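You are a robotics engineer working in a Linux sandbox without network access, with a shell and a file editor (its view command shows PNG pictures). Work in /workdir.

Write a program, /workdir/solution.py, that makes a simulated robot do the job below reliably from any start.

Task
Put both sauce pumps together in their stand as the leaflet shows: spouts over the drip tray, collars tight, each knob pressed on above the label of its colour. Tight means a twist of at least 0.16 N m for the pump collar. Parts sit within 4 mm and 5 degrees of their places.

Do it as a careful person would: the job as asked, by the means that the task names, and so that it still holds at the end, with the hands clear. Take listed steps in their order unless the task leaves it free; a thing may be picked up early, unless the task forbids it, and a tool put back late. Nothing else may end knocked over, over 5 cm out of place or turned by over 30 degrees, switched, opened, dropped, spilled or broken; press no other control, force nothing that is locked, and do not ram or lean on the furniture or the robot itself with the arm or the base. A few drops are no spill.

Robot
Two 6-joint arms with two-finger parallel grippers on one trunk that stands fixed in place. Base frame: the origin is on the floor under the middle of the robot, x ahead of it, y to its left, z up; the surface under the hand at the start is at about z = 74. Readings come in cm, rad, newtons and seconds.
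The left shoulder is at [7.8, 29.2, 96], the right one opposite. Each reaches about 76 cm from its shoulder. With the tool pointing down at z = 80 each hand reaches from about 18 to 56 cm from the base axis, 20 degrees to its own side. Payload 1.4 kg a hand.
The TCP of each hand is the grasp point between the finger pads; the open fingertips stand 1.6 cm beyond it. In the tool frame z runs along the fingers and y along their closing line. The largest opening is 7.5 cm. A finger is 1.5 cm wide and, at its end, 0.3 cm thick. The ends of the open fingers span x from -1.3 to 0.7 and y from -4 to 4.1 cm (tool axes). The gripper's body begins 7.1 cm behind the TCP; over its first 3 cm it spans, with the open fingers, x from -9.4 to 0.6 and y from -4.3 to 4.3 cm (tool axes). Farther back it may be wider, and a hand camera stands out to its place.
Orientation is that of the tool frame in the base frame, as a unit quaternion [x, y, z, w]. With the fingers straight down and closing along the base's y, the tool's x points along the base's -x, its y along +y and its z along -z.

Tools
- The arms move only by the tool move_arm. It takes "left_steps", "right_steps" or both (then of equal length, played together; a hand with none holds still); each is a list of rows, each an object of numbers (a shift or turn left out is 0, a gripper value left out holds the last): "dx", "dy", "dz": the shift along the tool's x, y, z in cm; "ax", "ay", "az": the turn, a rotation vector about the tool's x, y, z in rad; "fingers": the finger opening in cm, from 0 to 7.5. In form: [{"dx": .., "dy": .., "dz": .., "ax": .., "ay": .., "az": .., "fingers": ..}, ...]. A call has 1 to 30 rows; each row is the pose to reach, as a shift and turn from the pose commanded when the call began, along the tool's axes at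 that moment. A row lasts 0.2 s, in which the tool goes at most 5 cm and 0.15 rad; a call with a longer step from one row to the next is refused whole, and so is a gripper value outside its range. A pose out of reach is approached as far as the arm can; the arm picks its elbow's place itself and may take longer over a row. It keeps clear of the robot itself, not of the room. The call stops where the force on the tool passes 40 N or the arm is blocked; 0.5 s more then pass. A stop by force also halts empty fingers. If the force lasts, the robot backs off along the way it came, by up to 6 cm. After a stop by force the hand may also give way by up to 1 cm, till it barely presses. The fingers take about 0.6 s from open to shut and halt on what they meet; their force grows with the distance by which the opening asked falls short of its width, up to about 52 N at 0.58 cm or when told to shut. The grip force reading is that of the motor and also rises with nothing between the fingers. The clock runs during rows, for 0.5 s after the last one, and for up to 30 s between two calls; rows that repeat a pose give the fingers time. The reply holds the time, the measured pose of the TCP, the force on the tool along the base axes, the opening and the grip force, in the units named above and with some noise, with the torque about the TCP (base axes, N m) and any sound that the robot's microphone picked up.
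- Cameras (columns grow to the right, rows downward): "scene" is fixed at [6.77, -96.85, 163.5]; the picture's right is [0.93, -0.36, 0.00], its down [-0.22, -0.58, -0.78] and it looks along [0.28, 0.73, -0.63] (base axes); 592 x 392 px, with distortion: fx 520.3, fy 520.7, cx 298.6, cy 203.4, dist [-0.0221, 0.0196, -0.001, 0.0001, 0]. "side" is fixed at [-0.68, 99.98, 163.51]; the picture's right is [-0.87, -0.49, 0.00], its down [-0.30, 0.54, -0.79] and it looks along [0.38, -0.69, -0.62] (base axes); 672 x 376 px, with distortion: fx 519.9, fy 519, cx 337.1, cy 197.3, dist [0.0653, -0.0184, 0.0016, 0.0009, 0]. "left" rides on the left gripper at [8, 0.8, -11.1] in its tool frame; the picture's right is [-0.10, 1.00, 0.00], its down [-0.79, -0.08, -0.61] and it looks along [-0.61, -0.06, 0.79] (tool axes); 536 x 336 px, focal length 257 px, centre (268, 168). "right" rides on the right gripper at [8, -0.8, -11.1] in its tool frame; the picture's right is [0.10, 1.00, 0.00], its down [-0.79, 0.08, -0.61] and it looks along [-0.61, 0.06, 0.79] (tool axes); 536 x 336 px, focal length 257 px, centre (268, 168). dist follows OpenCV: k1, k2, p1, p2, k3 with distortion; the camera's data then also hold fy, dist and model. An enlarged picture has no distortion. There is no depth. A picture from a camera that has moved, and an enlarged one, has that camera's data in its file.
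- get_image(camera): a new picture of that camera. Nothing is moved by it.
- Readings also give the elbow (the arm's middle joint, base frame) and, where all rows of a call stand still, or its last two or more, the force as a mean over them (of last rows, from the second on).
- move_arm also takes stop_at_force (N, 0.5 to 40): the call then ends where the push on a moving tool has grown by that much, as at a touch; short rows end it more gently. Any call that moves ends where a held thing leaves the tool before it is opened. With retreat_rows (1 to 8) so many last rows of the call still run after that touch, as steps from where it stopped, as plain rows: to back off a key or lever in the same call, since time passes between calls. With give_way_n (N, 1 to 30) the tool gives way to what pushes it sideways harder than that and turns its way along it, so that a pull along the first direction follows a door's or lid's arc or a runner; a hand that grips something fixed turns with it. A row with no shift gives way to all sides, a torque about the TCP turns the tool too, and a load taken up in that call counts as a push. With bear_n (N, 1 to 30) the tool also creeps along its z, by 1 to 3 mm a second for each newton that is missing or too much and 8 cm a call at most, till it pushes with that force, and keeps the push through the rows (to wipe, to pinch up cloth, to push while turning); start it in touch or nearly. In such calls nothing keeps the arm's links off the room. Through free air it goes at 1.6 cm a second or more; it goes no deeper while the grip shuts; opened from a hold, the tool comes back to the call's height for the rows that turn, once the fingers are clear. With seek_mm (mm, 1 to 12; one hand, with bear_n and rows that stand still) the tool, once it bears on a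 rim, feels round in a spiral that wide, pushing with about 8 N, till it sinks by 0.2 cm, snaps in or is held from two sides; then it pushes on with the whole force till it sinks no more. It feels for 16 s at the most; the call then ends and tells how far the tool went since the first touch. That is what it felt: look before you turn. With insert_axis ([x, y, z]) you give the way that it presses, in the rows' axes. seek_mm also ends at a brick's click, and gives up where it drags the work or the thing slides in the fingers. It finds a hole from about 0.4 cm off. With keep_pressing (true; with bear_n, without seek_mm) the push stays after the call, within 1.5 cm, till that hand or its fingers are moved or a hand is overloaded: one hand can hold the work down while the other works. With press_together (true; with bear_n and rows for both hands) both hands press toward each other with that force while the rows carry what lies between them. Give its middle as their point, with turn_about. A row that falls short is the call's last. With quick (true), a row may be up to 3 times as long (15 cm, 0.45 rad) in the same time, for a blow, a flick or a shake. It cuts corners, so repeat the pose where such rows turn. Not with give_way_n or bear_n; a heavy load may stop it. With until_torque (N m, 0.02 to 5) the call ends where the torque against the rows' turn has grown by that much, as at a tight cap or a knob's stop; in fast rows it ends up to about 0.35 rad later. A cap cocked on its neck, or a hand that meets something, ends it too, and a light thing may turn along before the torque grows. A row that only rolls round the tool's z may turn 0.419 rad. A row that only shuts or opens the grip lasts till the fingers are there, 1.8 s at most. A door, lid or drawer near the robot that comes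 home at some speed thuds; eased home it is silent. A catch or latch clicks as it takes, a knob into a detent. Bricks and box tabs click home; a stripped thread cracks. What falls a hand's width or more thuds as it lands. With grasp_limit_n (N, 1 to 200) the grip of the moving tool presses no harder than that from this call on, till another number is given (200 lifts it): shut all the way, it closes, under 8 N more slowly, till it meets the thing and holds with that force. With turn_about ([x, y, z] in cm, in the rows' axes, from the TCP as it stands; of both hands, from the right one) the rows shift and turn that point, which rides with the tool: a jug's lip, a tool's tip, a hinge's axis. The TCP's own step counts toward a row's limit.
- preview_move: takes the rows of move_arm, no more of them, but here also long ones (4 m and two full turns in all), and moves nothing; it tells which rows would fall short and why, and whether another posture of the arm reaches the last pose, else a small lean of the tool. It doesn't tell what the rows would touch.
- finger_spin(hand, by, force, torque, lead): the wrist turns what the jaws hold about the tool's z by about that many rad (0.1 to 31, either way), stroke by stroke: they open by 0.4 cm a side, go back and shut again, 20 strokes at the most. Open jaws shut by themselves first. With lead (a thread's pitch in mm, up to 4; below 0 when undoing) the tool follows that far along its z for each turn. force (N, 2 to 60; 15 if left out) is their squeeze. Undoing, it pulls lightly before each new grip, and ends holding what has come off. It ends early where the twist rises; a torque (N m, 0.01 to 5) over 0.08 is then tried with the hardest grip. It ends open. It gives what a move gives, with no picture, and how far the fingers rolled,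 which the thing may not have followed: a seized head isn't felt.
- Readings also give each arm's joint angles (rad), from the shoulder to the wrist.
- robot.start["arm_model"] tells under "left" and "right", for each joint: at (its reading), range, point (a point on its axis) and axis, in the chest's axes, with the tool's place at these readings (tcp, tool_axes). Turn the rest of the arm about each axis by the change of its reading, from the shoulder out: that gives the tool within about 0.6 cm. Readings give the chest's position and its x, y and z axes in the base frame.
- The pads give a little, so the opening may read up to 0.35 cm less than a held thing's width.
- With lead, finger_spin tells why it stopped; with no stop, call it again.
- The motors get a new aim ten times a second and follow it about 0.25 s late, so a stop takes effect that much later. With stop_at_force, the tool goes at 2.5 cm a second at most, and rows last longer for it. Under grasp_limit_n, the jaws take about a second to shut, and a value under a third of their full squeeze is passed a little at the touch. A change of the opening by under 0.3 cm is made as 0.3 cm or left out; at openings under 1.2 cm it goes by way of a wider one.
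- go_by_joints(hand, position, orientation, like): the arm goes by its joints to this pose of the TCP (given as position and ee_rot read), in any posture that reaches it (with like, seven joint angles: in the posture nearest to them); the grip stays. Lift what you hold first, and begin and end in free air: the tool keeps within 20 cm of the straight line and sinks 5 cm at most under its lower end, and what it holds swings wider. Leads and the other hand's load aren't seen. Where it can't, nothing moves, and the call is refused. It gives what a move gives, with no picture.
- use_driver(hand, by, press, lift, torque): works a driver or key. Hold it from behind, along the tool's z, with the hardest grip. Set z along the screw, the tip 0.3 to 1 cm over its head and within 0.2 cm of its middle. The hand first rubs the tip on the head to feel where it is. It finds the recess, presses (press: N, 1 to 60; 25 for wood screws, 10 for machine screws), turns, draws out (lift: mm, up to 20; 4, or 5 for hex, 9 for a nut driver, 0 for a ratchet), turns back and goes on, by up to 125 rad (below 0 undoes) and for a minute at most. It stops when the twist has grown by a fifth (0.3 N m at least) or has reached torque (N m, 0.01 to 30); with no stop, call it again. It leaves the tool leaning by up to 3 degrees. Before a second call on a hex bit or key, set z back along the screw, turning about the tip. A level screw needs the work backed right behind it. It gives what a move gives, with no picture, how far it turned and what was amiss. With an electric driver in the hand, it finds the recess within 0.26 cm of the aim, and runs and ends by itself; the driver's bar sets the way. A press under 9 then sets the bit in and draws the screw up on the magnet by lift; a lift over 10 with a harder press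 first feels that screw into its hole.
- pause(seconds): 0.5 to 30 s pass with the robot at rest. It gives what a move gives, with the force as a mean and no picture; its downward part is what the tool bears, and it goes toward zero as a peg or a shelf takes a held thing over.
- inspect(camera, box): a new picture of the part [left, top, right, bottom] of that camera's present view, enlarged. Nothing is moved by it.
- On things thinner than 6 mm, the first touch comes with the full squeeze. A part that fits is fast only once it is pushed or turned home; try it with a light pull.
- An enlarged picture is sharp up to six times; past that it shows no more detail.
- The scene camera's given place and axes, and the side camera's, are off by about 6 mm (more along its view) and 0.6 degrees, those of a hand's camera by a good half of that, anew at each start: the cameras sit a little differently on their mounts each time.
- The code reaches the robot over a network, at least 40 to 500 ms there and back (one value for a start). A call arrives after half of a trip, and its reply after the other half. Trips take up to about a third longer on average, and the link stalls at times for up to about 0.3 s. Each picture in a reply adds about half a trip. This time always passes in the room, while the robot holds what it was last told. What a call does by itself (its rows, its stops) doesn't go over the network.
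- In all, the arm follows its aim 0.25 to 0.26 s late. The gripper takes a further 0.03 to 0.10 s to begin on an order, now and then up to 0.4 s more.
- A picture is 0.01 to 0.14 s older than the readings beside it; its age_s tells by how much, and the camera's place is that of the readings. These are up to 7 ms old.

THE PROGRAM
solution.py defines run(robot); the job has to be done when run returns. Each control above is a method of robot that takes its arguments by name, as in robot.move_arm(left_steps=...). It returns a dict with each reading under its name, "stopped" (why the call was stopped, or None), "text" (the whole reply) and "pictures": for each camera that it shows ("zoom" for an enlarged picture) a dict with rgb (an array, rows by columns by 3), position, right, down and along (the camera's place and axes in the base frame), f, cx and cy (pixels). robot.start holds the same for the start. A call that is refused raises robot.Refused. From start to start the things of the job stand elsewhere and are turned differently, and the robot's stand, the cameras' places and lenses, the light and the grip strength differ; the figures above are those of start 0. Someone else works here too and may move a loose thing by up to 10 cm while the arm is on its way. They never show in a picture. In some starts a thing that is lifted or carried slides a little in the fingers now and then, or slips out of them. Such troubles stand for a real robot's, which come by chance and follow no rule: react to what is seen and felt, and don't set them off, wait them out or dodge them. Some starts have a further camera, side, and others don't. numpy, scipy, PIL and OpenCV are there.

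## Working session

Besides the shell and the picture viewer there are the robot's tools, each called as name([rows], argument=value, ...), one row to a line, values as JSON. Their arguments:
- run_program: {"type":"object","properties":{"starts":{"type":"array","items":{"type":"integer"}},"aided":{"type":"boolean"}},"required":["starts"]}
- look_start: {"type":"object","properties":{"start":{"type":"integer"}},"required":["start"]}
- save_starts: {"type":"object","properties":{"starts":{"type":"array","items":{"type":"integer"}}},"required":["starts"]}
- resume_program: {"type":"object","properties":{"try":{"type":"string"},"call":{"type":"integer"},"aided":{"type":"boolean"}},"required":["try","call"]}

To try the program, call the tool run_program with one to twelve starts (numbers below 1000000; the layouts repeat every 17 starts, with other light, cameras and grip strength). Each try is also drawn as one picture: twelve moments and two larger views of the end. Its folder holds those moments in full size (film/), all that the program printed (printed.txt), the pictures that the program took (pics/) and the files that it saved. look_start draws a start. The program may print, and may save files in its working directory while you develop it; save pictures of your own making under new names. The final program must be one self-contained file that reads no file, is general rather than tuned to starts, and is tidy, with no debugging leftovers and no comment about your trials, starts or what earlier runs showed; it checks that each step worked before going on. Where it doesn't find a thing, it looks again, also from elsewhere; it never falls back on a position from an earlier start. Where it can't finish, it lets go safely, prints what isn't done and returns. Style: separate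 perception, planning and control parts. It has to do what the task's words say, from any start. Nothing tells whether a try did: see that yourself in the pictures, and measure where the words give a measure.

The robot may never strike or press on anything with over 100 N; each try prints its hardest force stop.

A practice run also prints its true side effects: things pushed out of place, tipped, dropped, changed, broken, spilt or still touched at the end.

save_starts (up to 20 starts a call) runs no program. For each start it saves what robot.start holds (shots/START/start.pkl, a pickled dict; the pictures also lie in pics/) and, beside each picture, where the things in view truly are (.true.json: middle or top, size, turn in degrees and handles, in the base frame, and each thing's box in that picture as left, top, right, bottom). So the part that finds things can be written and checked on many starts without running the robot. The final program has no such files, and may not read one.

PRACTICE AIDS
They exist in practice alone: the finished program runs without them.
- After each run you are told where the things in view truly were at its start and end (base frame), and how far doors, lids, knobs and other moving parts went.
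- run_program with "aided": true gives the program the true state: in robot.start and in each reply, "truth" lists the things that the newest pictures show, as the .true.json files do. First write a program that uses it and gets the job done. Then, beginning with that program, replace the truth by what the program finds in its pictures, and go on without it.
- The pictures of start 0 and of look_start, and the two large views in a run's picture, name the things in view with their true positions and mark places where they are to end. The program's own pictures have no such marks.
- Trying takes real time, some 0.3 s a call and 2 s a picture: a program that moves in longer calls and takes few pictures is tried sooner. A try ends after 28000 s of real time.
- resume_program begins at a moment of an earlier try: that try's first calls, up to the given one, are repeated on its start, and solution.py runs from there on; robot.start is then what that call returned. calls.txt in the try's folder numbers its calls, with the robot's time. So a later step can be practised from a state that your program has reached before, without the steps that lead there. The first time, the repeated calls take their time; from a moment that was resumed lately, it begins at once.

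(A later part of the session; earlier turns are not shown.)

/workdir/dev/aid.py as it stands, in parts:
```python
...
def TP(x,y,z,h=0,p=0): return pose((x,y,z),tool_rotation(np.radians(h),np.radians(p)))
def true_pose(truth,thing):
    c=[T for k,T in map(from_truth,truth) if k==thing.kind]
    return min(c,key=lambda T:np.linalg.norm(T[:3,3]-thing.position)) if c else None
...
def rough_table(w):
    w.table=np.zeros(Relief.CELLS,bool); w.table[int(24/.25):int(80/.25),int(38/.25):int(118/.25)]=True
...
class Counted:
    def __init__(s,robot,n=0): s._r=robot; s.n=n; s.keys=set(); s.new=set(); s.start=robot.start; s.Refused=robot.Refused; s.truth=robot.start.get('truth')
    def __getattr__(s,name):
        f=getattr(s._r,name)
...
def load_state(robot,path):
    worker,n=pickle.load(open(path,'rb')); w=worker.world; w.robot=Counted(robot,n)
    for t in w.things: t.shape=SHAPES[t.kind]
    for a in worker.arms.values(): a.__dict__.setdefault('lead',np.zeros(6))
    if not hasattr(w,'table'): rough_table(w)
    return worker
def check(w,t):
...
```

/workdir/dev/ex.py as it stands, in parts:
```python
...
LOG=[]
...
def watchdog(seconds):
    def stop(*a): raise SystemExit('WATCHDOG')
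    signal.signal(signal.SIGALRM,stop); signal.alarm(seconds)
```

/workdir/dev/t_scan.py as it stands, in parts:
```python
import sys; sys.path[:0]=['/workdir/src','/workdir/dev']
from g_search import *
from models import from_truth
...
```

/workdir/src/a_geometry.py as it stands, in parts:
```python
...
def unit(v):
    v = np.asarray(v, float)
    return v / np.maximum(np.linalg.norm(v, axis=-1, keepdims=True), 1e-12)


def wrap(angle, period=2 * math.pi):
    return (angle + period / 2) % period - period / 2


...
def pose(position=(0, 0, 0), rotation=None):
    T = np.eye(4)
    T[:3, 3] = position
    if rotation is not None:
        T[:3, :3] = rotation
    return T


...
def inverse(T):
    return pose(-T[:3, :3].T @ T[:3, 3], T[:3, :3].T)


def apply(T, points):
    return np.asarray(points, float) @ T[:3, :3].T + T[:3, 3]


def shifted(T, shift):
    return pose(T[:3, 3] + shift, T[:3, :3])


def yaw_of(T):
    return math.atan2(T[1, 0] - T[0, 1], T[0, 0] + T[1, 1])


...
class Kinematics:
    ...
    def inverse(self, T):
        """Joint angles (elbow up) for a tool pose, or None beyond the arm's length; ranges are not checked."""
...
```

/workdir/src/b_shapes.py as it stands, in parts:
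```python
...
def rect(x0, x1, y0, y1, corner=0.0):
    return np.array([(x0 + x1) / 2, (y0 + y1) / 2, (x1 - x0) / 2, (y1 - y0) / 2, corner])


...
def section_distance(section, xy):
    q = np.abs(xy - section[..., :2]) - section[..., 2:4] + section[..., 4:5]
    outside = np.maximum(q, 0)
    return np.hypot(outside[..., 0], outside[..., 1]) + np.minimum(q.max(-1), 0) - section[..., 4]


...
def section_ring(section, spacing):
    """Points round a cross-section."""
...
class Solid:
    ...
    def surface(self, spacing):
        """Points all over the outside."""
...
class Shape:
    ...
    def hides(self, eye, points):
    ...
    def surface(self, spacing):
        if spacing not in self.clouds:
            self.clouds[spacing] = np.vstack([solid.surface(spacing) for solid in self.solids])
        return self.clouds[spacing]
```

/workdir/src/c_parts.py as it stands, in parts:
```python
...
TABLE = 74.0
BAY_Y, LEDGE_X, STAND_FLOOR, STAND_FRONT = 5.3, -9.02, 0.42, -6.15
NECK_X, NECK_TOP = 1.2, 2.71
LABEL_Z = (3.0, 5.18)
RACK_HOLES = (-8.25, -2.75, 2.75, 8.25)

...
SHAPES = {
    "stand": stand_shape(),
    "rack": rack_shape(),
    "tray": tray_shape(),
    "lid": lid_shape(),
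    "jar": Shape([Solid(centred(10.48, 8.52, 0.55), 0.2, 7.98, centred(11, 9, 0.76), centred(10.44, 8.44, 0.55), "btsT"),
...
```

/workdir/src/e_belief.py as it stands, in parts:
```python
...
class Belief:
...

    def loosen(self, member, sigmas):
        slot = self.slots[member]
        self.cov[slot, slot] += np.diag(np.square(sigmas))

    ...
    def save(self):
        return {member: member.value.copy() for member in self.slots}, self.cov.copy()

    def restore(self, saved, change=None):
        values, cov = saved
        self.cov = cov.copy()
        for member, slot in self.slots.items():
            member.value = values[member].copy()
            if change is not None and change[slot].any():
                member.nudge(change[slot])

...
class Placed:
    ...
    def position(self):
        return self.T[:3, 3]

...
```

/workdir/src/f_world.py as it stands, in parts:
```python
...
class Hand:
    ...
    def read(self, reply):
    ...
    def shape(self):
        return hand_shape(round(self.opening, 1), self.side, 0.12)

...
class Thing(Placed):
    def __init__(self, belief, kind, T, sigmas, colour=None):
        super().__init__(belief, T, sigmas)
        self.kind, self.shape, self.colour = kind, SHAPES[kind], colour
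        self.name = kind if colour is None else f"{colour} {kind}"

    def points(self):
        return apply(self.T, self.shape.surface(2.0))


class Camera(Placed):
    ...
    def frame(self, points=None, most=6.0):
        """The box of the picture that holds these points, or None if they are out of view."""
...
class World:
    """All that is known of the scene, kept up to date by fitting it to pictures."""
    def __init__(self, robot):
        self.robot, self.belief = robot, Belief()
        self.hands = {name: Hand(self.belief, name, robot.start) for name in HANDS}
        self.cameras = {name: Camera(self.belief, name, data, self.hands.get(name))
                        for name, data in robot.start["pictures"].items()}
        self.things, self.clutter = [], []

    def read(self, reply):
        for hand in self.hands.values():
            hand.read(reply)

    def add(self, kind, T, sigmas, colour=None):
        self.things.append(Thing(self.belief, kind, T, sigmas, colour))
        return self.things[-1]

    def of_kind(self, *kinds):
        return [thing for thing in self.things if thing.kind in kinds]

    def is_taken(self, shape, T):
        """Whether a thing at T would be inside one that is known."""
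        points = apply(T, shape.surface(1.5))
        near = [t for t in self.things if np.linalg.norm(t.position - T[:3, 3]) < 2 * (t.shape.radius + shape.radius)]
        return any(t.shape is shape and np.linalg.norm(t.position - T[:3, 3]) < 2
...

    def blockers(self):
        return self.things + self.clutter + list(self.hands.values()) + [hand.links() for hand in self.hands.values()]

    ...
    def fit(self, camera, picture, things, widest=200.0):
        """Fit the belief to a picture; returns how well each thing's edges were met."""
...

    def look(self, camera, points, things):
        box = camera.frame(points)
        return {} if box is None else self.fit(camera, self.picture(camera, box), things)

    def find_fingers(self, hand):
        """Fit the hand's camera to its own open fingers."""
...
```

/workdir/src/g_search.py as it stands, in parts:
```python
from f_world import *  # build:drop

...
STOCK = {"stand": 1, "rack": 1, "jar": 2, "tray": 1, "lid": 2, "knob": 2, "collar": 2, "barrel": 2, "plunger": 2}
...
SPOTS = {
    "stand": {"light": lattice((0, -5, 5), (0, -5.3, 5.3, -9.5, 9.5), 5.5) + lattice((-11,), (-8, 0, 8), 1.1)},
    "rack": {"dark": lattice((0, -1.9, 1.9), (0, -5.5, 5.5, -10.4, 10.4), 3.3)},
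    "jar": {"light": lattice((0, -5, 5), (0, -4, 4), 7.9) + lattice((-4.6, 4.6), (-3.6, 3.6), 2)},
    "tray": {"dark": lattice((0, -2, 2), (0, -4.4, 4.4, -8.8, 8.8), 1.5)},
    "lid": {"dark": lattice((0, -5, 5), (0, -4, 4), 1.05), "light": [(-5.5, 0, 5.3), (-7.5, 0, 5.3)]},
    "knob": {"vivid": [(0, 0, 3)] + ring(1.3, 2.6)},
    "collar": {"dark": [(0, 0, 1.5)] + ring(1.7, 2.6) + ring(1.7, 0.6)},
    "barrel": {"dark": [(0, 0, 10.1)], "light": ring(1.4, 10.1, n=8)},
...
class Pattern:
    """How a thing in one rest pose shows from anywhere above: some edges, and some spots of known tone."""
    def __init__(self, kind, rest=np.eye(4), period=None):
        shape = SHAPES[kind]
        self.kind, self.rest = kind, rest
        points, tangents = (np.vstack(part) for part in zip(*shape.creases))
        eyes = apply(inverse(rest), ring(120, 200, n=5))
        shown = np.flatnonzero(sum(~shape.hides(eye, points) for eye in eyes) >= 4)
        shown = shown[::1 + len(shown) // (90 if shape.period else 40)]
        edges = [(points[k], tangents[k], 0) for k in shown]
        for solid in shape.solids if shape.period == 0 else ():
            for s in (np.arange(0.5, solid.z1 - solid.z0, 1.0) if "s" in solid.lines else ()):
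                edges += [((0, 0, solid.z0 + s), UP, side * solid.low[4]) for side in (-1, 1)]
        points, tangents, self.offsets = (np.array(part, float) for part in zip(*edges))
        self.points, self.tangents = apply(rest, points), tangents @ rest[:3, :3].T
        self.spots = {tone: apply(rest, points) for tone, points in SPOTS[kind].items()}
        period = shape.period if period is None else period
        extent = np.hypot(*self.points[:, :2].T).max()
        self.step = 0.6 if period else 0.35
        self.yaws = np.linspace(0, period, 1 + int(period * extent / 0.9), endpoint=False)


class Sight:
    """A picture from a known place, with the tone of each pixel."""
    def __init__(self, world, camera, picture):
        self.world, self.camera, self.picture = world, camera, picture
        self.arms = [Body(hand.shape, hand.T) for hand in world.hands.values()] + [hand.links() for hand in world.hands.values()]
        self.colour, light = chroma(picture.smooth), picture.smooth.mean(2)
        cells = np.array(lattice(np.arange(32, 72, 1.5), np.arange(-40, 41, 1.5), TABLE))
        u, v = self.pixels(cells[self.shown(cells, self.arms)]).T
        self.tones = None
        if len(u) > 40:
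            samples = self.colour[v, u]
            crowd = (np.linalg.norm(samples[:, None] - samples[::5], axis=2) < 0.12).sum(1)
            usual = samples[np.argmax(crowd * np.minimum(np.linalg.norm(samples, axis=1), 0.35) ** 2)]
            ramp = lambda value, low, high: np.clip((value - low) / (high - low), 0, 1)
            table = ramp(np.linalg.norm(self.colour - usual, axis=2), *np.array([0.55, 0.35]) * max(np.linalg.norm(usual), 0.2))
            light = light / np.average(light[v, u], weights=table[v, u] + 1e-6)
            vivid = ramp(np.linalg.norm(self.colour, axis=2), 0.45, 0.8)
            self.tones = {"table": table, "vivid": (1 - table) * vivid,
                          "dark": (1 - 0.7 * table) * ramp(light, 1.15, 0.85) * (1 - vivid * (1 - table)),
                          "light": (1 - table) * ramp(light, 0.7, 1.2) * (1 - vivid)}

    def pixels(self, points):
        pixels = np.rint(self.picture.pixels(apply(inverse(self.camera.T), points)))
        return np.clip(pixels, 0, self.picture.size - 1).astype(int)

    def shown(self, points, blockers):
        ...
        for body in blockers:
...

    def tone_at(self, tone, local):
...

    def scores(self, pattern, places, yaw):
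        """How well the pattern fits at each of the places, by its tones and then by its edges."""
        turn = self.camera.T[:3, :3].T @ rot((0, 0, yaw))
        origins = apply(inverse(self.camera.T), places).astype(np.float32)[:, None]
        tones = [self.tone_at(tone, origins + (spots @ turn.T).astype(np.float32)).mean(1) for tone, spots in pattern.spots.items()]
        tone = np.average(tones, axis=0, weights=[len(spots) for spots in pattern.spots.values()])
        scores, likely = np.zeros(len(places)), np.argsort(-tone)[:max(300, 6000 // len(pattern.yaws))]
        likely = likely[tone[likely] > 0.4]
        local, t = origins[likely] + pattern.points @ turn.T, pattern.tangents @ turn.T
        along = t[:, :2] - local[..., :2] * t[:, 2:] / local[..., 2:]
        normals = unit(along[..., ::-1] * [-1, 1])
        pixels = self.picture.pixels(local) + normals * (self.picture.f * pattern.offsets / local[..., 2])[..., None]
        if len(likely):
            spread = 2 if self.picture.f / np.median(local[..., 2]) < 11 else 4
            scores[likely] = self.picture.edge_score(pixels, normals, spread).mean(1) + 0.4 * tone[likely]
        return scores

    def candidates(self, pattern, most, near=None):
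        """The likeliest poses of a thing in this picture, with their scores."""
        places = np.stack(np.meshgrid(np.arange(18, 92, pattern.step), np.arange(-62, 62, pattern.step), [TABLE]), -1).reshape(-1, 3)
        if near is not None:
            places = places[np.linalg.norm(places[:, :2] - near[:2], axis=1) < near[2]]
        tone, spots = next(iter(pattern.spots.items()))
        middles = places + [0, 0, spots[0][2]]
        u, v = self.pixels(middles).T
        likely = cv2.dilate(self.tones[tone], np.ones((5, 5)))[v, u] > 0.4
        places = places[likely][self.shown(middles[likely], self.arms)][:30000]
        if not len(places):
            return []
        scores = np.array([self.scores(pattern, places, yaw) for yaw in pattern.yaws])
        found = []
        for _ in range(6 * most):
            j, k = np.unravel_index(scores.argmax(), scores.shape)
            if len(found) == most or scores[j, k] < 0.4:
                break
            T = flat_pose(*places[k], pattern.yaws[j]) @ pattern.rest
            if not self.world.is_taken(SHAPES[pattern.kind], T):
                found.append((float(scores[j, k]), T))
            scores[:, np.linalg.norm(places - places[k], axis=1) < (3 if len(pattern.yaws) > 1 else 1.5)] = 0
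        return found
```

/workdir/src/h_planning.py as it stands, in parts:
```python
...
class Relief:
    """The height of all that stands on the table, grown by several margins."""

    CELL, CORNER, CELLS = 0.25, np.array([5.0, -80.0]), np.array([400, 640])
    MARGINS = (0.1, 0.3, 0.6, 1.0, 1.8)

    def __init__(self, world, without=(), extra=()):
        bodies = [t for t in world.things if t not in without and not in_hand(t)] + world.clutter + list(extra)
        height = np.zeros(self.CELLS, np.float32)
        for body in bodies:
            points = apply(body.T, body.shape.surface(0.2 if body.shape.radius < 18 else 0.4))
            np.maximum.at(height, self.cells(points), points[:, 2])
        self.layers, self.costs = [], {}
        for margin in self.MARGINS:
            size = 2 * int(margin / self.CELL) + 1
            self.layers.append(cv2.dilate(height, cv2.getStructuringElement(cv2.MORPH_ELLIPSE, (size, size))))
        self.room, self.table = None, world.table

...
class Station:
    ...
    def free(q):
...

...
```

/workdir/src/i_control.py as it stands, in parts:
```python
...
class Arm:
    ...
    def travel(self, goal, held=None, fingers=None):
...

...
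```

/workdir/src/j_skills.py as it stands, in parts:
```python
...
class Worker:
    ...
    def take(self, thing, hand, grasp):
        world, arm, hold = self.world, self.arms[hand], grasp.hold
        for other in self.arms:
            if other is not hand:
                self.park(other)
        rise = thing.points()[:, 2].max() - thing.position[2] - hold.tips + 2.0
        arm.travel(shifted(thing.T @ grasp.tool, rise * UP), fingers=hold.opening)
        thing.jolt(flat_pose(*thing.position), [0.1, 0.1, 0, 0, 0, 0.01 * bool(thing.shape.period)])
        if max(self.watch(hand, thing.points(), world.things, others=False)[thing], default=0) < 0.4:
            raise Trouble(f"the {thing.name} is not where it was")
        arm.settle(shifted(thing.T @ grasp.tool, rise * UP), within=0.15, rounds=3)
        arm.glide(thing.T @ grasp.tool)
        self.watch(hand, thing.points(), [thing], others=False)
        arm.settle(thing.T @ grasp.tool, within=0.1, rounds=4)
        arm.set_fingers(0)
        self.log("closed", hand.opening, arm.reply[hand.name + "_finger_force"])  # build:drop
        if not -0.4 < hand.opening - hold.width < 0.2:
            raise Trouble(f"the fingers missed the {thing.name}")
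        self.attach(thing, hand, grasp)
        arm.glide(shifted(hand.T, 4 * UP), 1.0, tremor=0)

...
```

View /tmp/m.png

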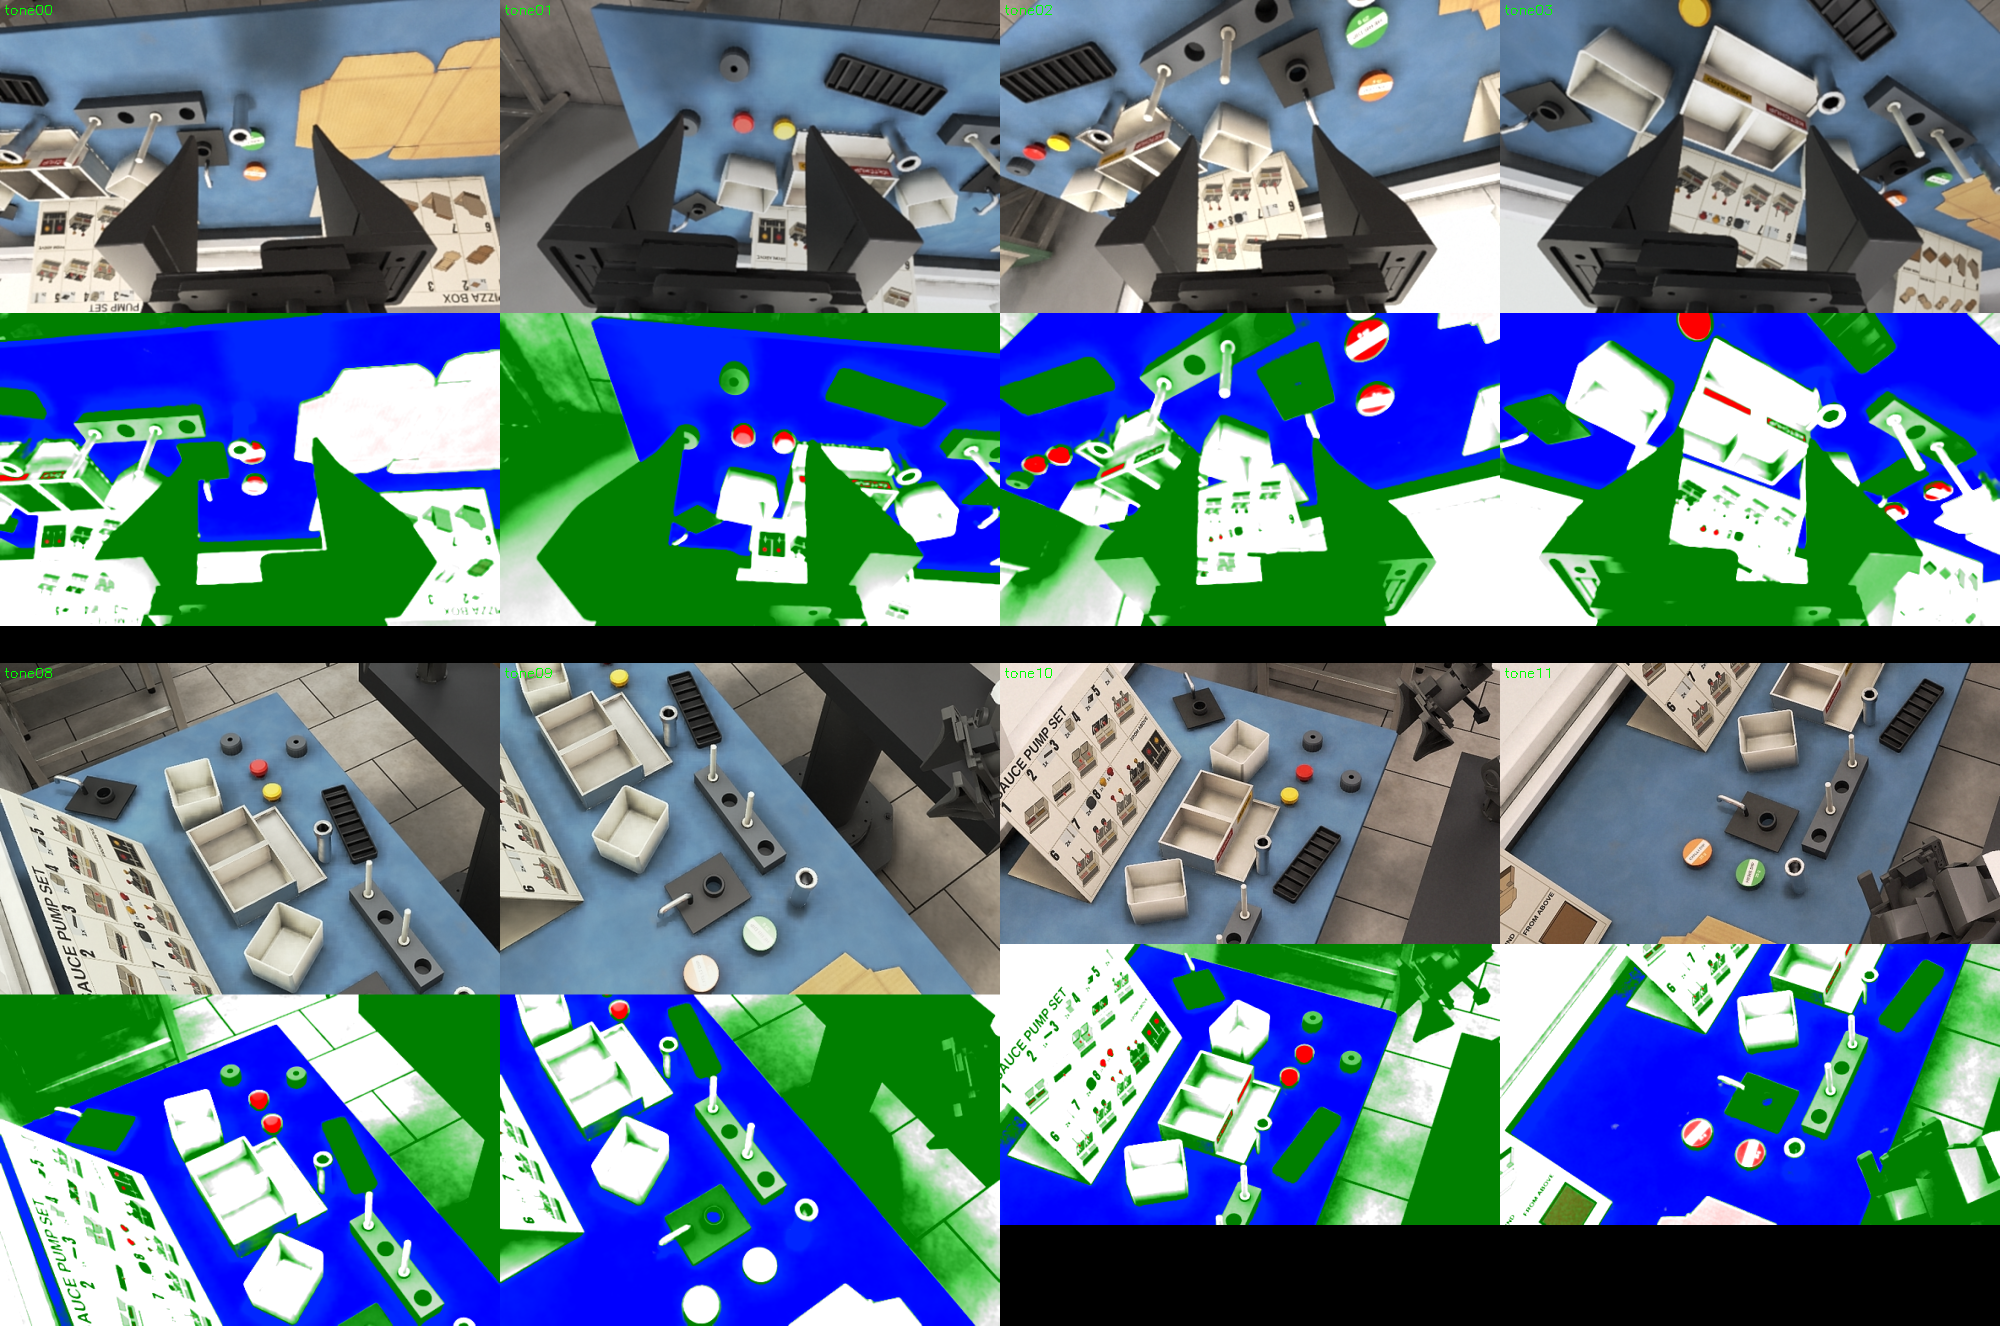

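```bash
cd /workdir; python3 - <<'E'
s=open('/workdir/src/g_search.py').read()
s=s.replace('''"rack": {"dark"''','''"rack": {"grey"''').replace('''"collar": {"dark"''','''"collar": {"grey"''')
s=s.replace('''                          "dark": (1 - 0.7 * table)''','''                          "grey": (1 - table) * ramp(light, 1.7, 1.3) * (1 - vivid),
                          "dark": (1 - 0.7 * table)''')
s=s.replace('''        period = shape.period if period is None else period
        extent''','''        cloud = apply(rest, shape.surface(1.0))
        low, high = np.percentile(cloud[:, :2], 2, axis=0) - 1.3, np.percentile(cloud[:, :2], 98, axis=0) + 1.3
        around = section_ring(rect(low[0], high[0], low[1], high[1], 2.0), 0.2 * max(high - low))
        self.around = np.column_stack([around, np.full(len(around), 0.6 * cloud[:, 2].max())])[::1 + len(around) // 16]
        period = shape.period if period is None else period
        extent''')
s=s.replace('''        scores, likely = np.zeros(len(places)), np.argsort(-tone)[:max(300, 6000 // len(pattern.yaws))]
        likely = likely[tone[likely] > 0.4]
''','''        bare = self.tone_at("table", origins + (pattern.around @ turn.T).astype(np.float32)).mean(1)
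        scores, likely = np.zeros(len(places)), np.argsort(-tone - 0.6 * bare)[:max(150, 6000 // len(pattern.yaws))]
        likely = likely[tone[likely] > 0.4]
''')
s=s.replace("+ 0.4 * tone[likely]","+ 0.3 * tone[likely] + 0.15 * bare[likely]")
s=s.replace('''        tone, spots = next(iter''','''        u, v = self.pixels(places).T
        places = places[self.hull[v, u] > 0]
        tone, spots = next(iter''')
s=s.replace('''    def pixels(self, points):
        pixels = np.rint''','''            solid = cv2.erode((table > 0.5).astype(np.uint8), np.ones((7, 7)))
            self.hull = cv2.dilate(cv2.fillConvexPoly(solid, cv2.convexHull(cv2.findNonZero(solid)), 1), np.ones((25, 25)))

    def pixels(self, points):
        pixels = np.rint''').replace("(1 - vivid)}\n\n","(1 - vivid)}\n")
open('/workdir/src/g_search.py','w').write(s)
E
python3 dev/t_scan.py 17 20 23
```

```text
{'stand': (84, 108), 'rack': (88, 79), 'jar': (72, 24), 'tray': (73, 34), 'lid': (87, 51), 'knob': (33, 1), 'collar': (34, 1), 'barrel': (48, 1), 'plunger': (53, 1)}
17 0 le 2.1s  sta:44 43 41  rac:75*62 54  jar:49 47 46  tra:78*66 60* lid:86*57 56  kno:46 40  col:68 62 62  bar:89*77*58  plu:75*67*56 
17 1 ri 1.9s  sta:47 46 46  rac:51 50 50  jar:52 51 48* tra:50 47 47  lid:92*64*58  kno: col:95*88*62  bar:58 50 50  plu:57 56 51 
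17 2 le 2.2s  sta:54 53 52  rac:48 46 45  jar:58 56 53  tra:55 51*48  lid:83*50 47* kno:45*44 42  col:63 61 60  bar:49 48 47  plu:53 52 52 
17 3 ri 2.4s  sta:59*57 56  rac:53 49 47  jar:79*74*65  tra:70*63 51* lid:97*70 59* kno:49 46 40  col:63 61 60  bar:59 58 57  plu:56 55 54*
17 8 sc 2.0s  sta:88*58 58* rac:56 55 51  jar:75*58 57  tra:89*76 66  lid:91*52 52  kno:96*90*47  col:98*95*65  bar:54 52 50  plu:57 52 52 
17 9 sc 2.1s  sta:86*59*57  rac:71*55 52  jar:67*60 52  tra:91*67 61  lid:86*52 51  kno:50 45 45  col:81*61 59  bar:101*96*49  plu:74*69*59 
17 10 si 2.1s  sta:76*62 61  rac:57 55 54  jar:92*75*72  tra:98*77 75  lid:103*58 56  kno:105*93* col:108*102*73  bar:95*69 61  plu:74*66 66 
17 11 si 2.6s  sta:76*60 60  rac:90*67 67  jar:85*71 69  tra:95*73 70  lid:98*63 58  kno:60 56 54  col:74 69 68  bar:96*93*57  plu:75*73*67 
20 0 le 2.3s  sta:47 45 43  rac:83*62 58  jar:57 50 49  tra:49 48 48  lid:82*62*50  kno:53 49 42  col:59 59 58  bar:66*54 52  plu:78*72*56*
20 1 ri 2.2s  sta:62*53 51  rac:53 52 48  jar:61 53 53  tra:89*72 68  lid:90*61 58* kno:98*61* col:93*62 61  bar:75*59 56  plu:57 54 51 
20 2 le 2.4s  sta:60*58 54  rac:48 45 45  jar:71*60 54  tra:55*47 47  lid:87*62*52  kno: col:79*60 57  bar:76*49 48  plu:55 53 53 
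20 3 ri 2.4s  sta:72*57 54  rac:51 50 48  jar:78*65*58  tra:51 48 46  lid:55*52 51  kno:52 48 46  col:75*62 61  bar:64 59 58  plu:59 59 56 
20 8 sc 2.5s  sta:88*57 55  rac:54 53 49  jar:75*75*60  tra:88*72 69  lid:73*55 52  kno:94*85*71  col:90*87*59  bar:79*50 50  plu:58 57 56 
20 9 sc 3.0s  sta:88*57*56  rac:89*64 58  jar:79*75*53  tra:92*74 72  lid:93*71*58  kno:72*56 50  col:84*65*64  bar:94*80*51  plu:83*81*59 
20 10 si 2.3s  sta:77*48*48  rac:49 48 47  jar:54*49 47  tra:69*54 53  lid:85*52 51  kno:97*96*53* col:83*73*57  bar:72*52 51  plu:50 47 45 
20 11 si 2.0s  sta:64*52 51  rac:70*51 45  jar:72*51 50  tra:50 47 44  lid:77*48 48  kno:50 50 46  col:62 57 57  bar:98*79*51  plu:75*71*62*
23 0 le 2.3s  sta:51 50 48  rac:77*60 48  jar:56 48 48  tra:53 47 46  lid:72*64 55  kno:50  col:64 63 63  bar:87*74*63  plu:79*63*62*
23 1 ri 2.1s  sta:55 54 54  rac:53 53 52  jar:75*65 55  tra:92*75*67* lid:85*60*54  kno:92*55*47* col:90*68 68* bar:87*55 49  plu:60 55 53*
23 2 le 2.3s  sta:53 53 52  rac:73*59 50  jar:71*58 55  tra:80*67 60* lid:87*59 53* kno:81*80*62* col:77*66 63  bar:87*53 51  plu:75*75*55*
23 3 ri 2.5s  sta:64*55 55* rac:63*52 52* jar:76*64 59  tra:47 47 45  lid:84*64*53  kno:75*49 45  col:67 60 59  bar:87*56 56  plu:78*74*62 
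23 8 sc 2.7s  sta:91*62*59  rac:94*55 54  jar:80*80*67  tra:90*70 69  lid:88*62 57  kno:95*92*67* col:93*92*67  bar:100*54 53  plu:86*85*63 
23 9 sc 1.9s  sta:90*61*60* rac:95*68 63  jar:81*66 65  tra:91*70 67  lid:92*61 54  kno:94*58* col:64 64 62  bar:99*97*54  plu:84*84*63*
23 10 si 2.5s  sta:73*55 53* rac:55 52 50  jar:86*57*57  tra:93*72 71  lid:91*58 54  kno:95*91*55* col:92*90*62* bar:96*50 47  plu:90*69 62 
23 11 si 1.8s  sta:49 48 48  rac:98*71 67  jar:85*57 56  tra:92*71 71  lid:101*59 53  kno: col:64 60 59  bar:96*90*51  plu:87*72*66 
```

```bash
cd /workdir; cat >> src/g_search.py <<'E'

    def colour_of(self, points, blockers):
        """The summed chroma of the vivid ones among these points."""
        u, v = self.pixels(points[self.shown(points, blockers)]).T
        return self.tones["vivid"][v, u] @ self.colour[v, u]


@functools.lru_cache(maxsize=None)
def upright_pattern(kind):
    return Pattern(kind, pose((0, 0, RACK_FLOOR if kind == "plunger" else 0)))


class Ground:
    """The table in cells: where it is bare, and how high unknown things on it may be."""

    CELL, CORNER, CELLS = 0.5, np.array([5.0, -80.0]), np.array([200, 320])
    LEVELS = np.array([0, 1.5, 3, 4.5, 6, 8, 11, 15, 20, 28])

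    def __init__(self):
        index = np.indices(self.CELLS).reshape(2, -1).T
        self.points = np.column_stack([self.CORNER + (index + 0.5) * self.CELL, np.full(len(index), TABLE)])
        self.ceiling, self.covered = np.full(len(index), self.LEVELS[-1]), []
        self.bare, self.heights = np.zeros(self.CELLS, bool), np.zeros(self.CELLS, np.float32)

    def carve(self, sight):
        """Where the table shows, the line of sight to it is free."""
        eye, table = sight.camera.position, cv2.erode(sight.tones["table"], np.ones((3, 3)))
        for level in self.LEVELS[:-1]:
            index = np.flatnonzero((self.ceiling > level) & (unit(eye - self.points - level * UP)[:, 2] > 0.42))
            index = index[sight.shown(self.points[index] + level * UP, [] if level else sight.arms)]
            u, v = sight.pixels(self.points[index] + level * UP).T
            self.ceiling[index[table[v, u] > 0.6]] = level
            if level == 0:
                self.covered.append((eye, index[sight.tones["table"][v, u] < 0.3]))

    def explain(self, things):
        """What covers the table and is none of these things is an obstacle."""
        grid = lambda flags: flags.reshape(self.CELLS).astype(np.uint8)
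        kernel = lambda n: cv2.getStructuringElement(cv2.MORPH_ELLIPSE, (n, n))
        bare = cv2.morphologyEx(grid(self.ceiling == 0), cv2.MORPH_OPEN, kernel(5))
        top = cv2.fillConvexPoly(bare.copy(), cv2.convexHull(cv2.findNonZero(bare)), 1).ravel() > 0
        strange = np.zeros(len(self.points), bool)
        for eye, index in self.covered:
            index = index[top[index] & (self.ceiling[index] > 0) & ~strange[index]]
            for thing in things:
                into = inverse(thing.T)
                index = index[~thing.shape.hides(apply(into, eye), apply(into, self.points[index]))]
            strange[index] = True
        strange = cv2.morphologyEx(grid(strange), cv2.MORPH_OPEN, kernel(5))
        self.heights = (strange * (TABLE + self.ceiling.reshape(self.CELLS))).astype(np.float32)
        self.bare = cv2.morphologyEx(grid(top) & (strange == 0), cv2.MORPH_OPEN, kernel(5)) > 0


class Finder:
    """Searches pictures for the things that the world still lacks, and reads the labels."""

    def __init__(self, world):
        self.world, self.labels = world, {1: np.zeros(2), -1: np.zeros(2)}
        world.ground = Ground()

    def missing(self):
        return [kind for kind, count in STOCK.items() if len(self.world.of_kind(kind)) < count]

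    def labels_read(self):
        return min(map(np.linalg.norm, self.labels.values())) > 8 and unit(self.labels[1]) @ unit(self.labels[-1]) < 0.85

    def sight(self, camera, points=None):
        box = camera.frame(points)
        if box is None:
            return None
        picture = self.world.picture(camera, box)
        if self.world.things:
            self.world.fit(camera, picture, self.world.things)
        sight = Sight(self.world, camera, picture)
        return sight if sight.tones else None

    def survey(self, camera, points=None):
        sight = self.sight(camera, points)
        if sight is None:
            return
        for kind in self.missing():
            for score, T in sight.candidates(upright_pattern(kind), STOCK[kind] + 1):
                if score > 0.64 and kind in self.missing():
                    self.confirm(sight, kind, T, score)
        self.read_labels(sight)
        self.world.ground.carve(sight)

    def confirm(self, sight, kind, T, score):
        """Try a candidate on an enlarged picture; returns the thing if it holds."""
        world, camera, shape = self.world, sight.camera, SHAPES[kind]
        if world.is_taken(shape, T):
            return None
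        saved = world.belief.save()
        thing = world.add(kind, shifted(T, world.floor_at(T[:3, 3]) * UP), [3, 3, 0.02, 0.002, 0.002, 0.08 * bool(shape.period)])
        rough, fine = world.fit(camera, sight.picture, [thing], 5.0).get(thing, 0), 0
        if rough > 0.5:
            close = Sight(world, camera, world.picture(camera, camera.frame(around(thing.T, shape.radius, 0, 2 * shape.middle[2]))), sight)
            fine = world.fit(camera, close.picture, [thing], 8.0).get(thing, 0)
        self.verdict(kind, thing, score, rough, fine)  # build:drop
        if fine > 0.6:
            thing.colour = unit(sight.colour_of(apply(thing.T, SPOTS["knob"]["vivid"]), []))
            return thing
        world.remove(thing, saved)
        return None

    def verdict(self, *what):  # build:drop
        pass  # build:drop

    def read_labels(self, sight):
        for stand in self.world.of_kind("stand"):
            for side in self.labels:
                heights = np.linspace(*LABEL_Z, 6)[1:-1]
                spots = [(STAND_FRONT - 0.1, side * BAY_Y + y, z) for y in np.linspace(-3.5, 3.5, 12) for z in heights]
                self.labels[side] += sight.colour_of(apply(stand.T, spots), self.world.things + sight.arms)
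E
python3 - <<'E'
s=open('/workdir/src/g_search.py').read()
s=s.replace('''            close = Sight(world, camera, world.picture(camera, camera.frame(around(thing.T, shape.radius, 0, 2 * shape.middle[2]))), sight)
            fine = world.fit(camera, close.picture, [thing], 8.0).get(thing, 0)
''','''            fine = world.look(camera, thing.points(), [thing], 8.0).get(thing, 0)
''')
s=s.replace('''            thing.colour = unit(sight.colour_of(apply(thing.T, SPOTS["knob"]["vivid"]), []))
''','''            thing.colour = unit(sight.colour_of(apply(thing.T, SPOTS[kind]["vivid"]), [])) if kind == "knob" else None
''')
open('/workdir/src/g_search.py','w').write(s)
s=open('/workdir/src/c_parts.py').read()
s=s.replace("RACK_HOLES = (-8.25, -2.75, 2.75, 8.25)","RACK_HOLES, RACK_FLOOR = (-8.25, -2.75, 2.75, 8.25), 0.4")
open('/workdir/src/c_parts.py','w').write(s)
s=open('/workdir/src/e_belief.py').read()
s=s.replace('''    def loosen(self''','''    def drop(self, member):
        slot = self.slots.pop(member)
        size = slot.stop - slot.start
        self.cov = np.delete(np.delete(self.cov, slot, 0), slot, 1)
        self.slots = {m: s if s.start < slot.start else slice(s.start - size, s.stop - size) for m, s in self.slots.items()}

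    def loosen(self''')
open('/workdir/src/e_belief.py','w').write(s)
s=open('/workdir/src/f_world.py').read()
s=s.replace('''    def __init__(self, belief, kind, T, sigmas, colour=None):
        super().__init__(belief, T, sigmas)
        self.kind, self.shape, self.colour = kind, SHAPES[kind], colour
        self.name = kind if colour is None else f"{colour} {kind}"
''','''    def __init__(self, belief, kind, T, sigmas):
        super().__init__(belief, T, sigmas)
        self.kind, self.shape, self.colour = kind, SHAPES[kind], None
''')
s=s.replace("self.things, self.clutter = [], []","self.things, self.ground = [], None")
s=s.replace('''    def add(self, kind, T, sigmas, colour=None):
        self.things.append(Thing(self.belief, kind, T, sigmas, colour))
        return self.things[-1]
''','''    def add(self, kind, T, sigmas):
        self.things.append(Thing(self.belief, kind, T, sigmas))
        return self.things[-1]

    def remove(self, thing, saved=None):
        """Forget a thing; with saved, go back to the belief from before it was added."""
        self.things.remove(thing)
        self.belief.drop(thing)
        if saved is not None:
            self.belief.restore(saved)

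    def floor_at(self, point):
        """How high above the table a loose thing stands at this point."""
        inside = [section_distance(STAND_PLAN, apply(inverse(stand.T), point)[:2]) < 0 for stand in self.of_kind("stand")]
        return STAND_FLOOR if any(inside) else 0.0
''')
s=s.replace("self.things + self.clutter + list","self.things + list")
s=s.replace('''    def look(self, camera, points, things):
        box = camera.frame(points)
        return {} if box is None else self.fit(camera, self.picture(camera, box), things)''','''    def look(self, camera, points, things, widest=200.0):
        box = camera.frame(points)
        return {} if box is None else self.fit(camera, self.picture(camera, box), things, widest)''')
open('/workdir/src/f_world.py','w').write(s)
s=open('/workdir/src/c_parts.py').read()
s=s.replace("NECK_X, NECK_TOP","STAND_PLAN = rect(-12.32, 6.15, -10.43, 10.43)\nNECK_X, NECK_TOP",1)
open('/workdir/src/c_parts.py','w').write(s)
s=open('/workdir/src/h_planning.py').read()
s=s.replace("from f_world import","from g_search import")
s=s.replace("CELL, CORNER, CELLS = 0.25, np.array([5.0, -80.0]), np.array([400, 640])","CELL, CORNER, CELLS = Ground.CELL / 2, Ground.CORNER, Ground.CELLS * 2")
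s=s.replace(" + world.clutter + list(extra)"," + list(extra)").replace("height = np.zeros(self.CELLS, np.float32)","height, self.table = (layer.repeat(2, 0).repeat(2, 1) for layer in (world.ground.heights, world.ground.bare))")
s=s.replace("self.room, self.table = None, world.table","self.room = None")
open('/workdir/src/h_planning.py','w').write(s)
s=open('/workdir/src/j_skills.py').read()
s=s.replace("thing.name","thing.kind")
open('/workdir/src/j_skills.py','w').write(s)
s=open('/workdir/dev/aid.py').read()
s+='''
def _verdict(s,kind,thing,score,rough,fine):
    tr=getattr(s.world.robot,'truth0',None); d=''
    if tr:
        c=[T for k,T in map(from_truth,tr) if k==kind]
        if c:
            T=min(c,key=lambda T:np.linalg.norm(T[:3,3]-thing.position)); d='d%.1f'%np.linalg.norm(T[:3,3]-thing.position)
            if thing.shape.period: d+=' %.0fdeg'%np.degrees(wrap(yaw_of(T)-yaw_of(thing.T),thing.shape.period))
    print('  FOUND' if fine>.6 else '  no   ',kind,thing.position[:2].round(),'%.2f %.2f %.2f'%(score,rough,fine),d)
Finder.verdict=_verdict
def draw_ground(w,name='ground.png'):
    R=Relief(w); h=np.clip((R.layers[0]-74)*9,0,255).astype(np.uint8); im=cv2.applyColorMap(h,cv2.COLORMAP_JET); im[(h==0)&~R.table]=0
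    cv2.imwrite(name,im[::-1,::-1])
'''
s=s.replace("s.truth=robot.start.get('truth')\n","s.truth=s.truth0=robot.start.get('truth')\n")
s=s.replace("    if not hasattr(w,'table'): rough_table(w)\n","")
open('/workdir/dev/aid.py','w').write(s)
E
cat > solution.py <<'E'
import sys; sys.path.insert(0,'/workdir/dev')
from aid import *
def run(robot):
    watchdog(600); t0=time.time(); VERBOSE[0]=True; LOG[0]=False
    robot=Counted(robot); w=World(robot); F=Finder(w); W=Worker(w)
    if int(os.getcwd().split('start')[-1])%2: del w.cameras['side']
    def go(T):
        for h,a in W.arms.items():
            s=h.side
            try: a.travel(TP(T[0],s*T[1],T[2],s*T[3],T[4])); yield h
            except Trouble as e: print(e,T,s)
    def fixed():
        for c in w.cameras.values():
            if c.carrier is None:
                for y in (-26,26): F.survey(c,np.array([(x,y+d,z) for x in (26,55,84) for d in (-28,0,28) for z in (74,80)]))
    for h in w.hands.values(): w.find_fingers(h)
    list(go((26,33,96,-40,50))); fixed(); print('MISSING',F.missing(),time.time()-t0)
    for T in ((30,34,101,0,10),(44,20,100,-25,14),(54,36,98,5,25),(26,33,96,-40,50)):
        for h in go(T): F.survey(w.cameras[h.name])
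    w.ground.explain(w.things); draw_ground(w)
    print('MISSING',F.missing(),F.labels,F.labels_read(),[k.colour for k in w.of_kind('knob')])
    print([(t.kind[:3],)+tuple((10*(t.position-true_pose(robot.truth0,t)[:3,3]))[:2].round().tolist()) for t in w.things if true_pose(robot.truth0,t) is not None])
    print(robot.n,time.time()-t0)
E
```

```text
(no output)
```

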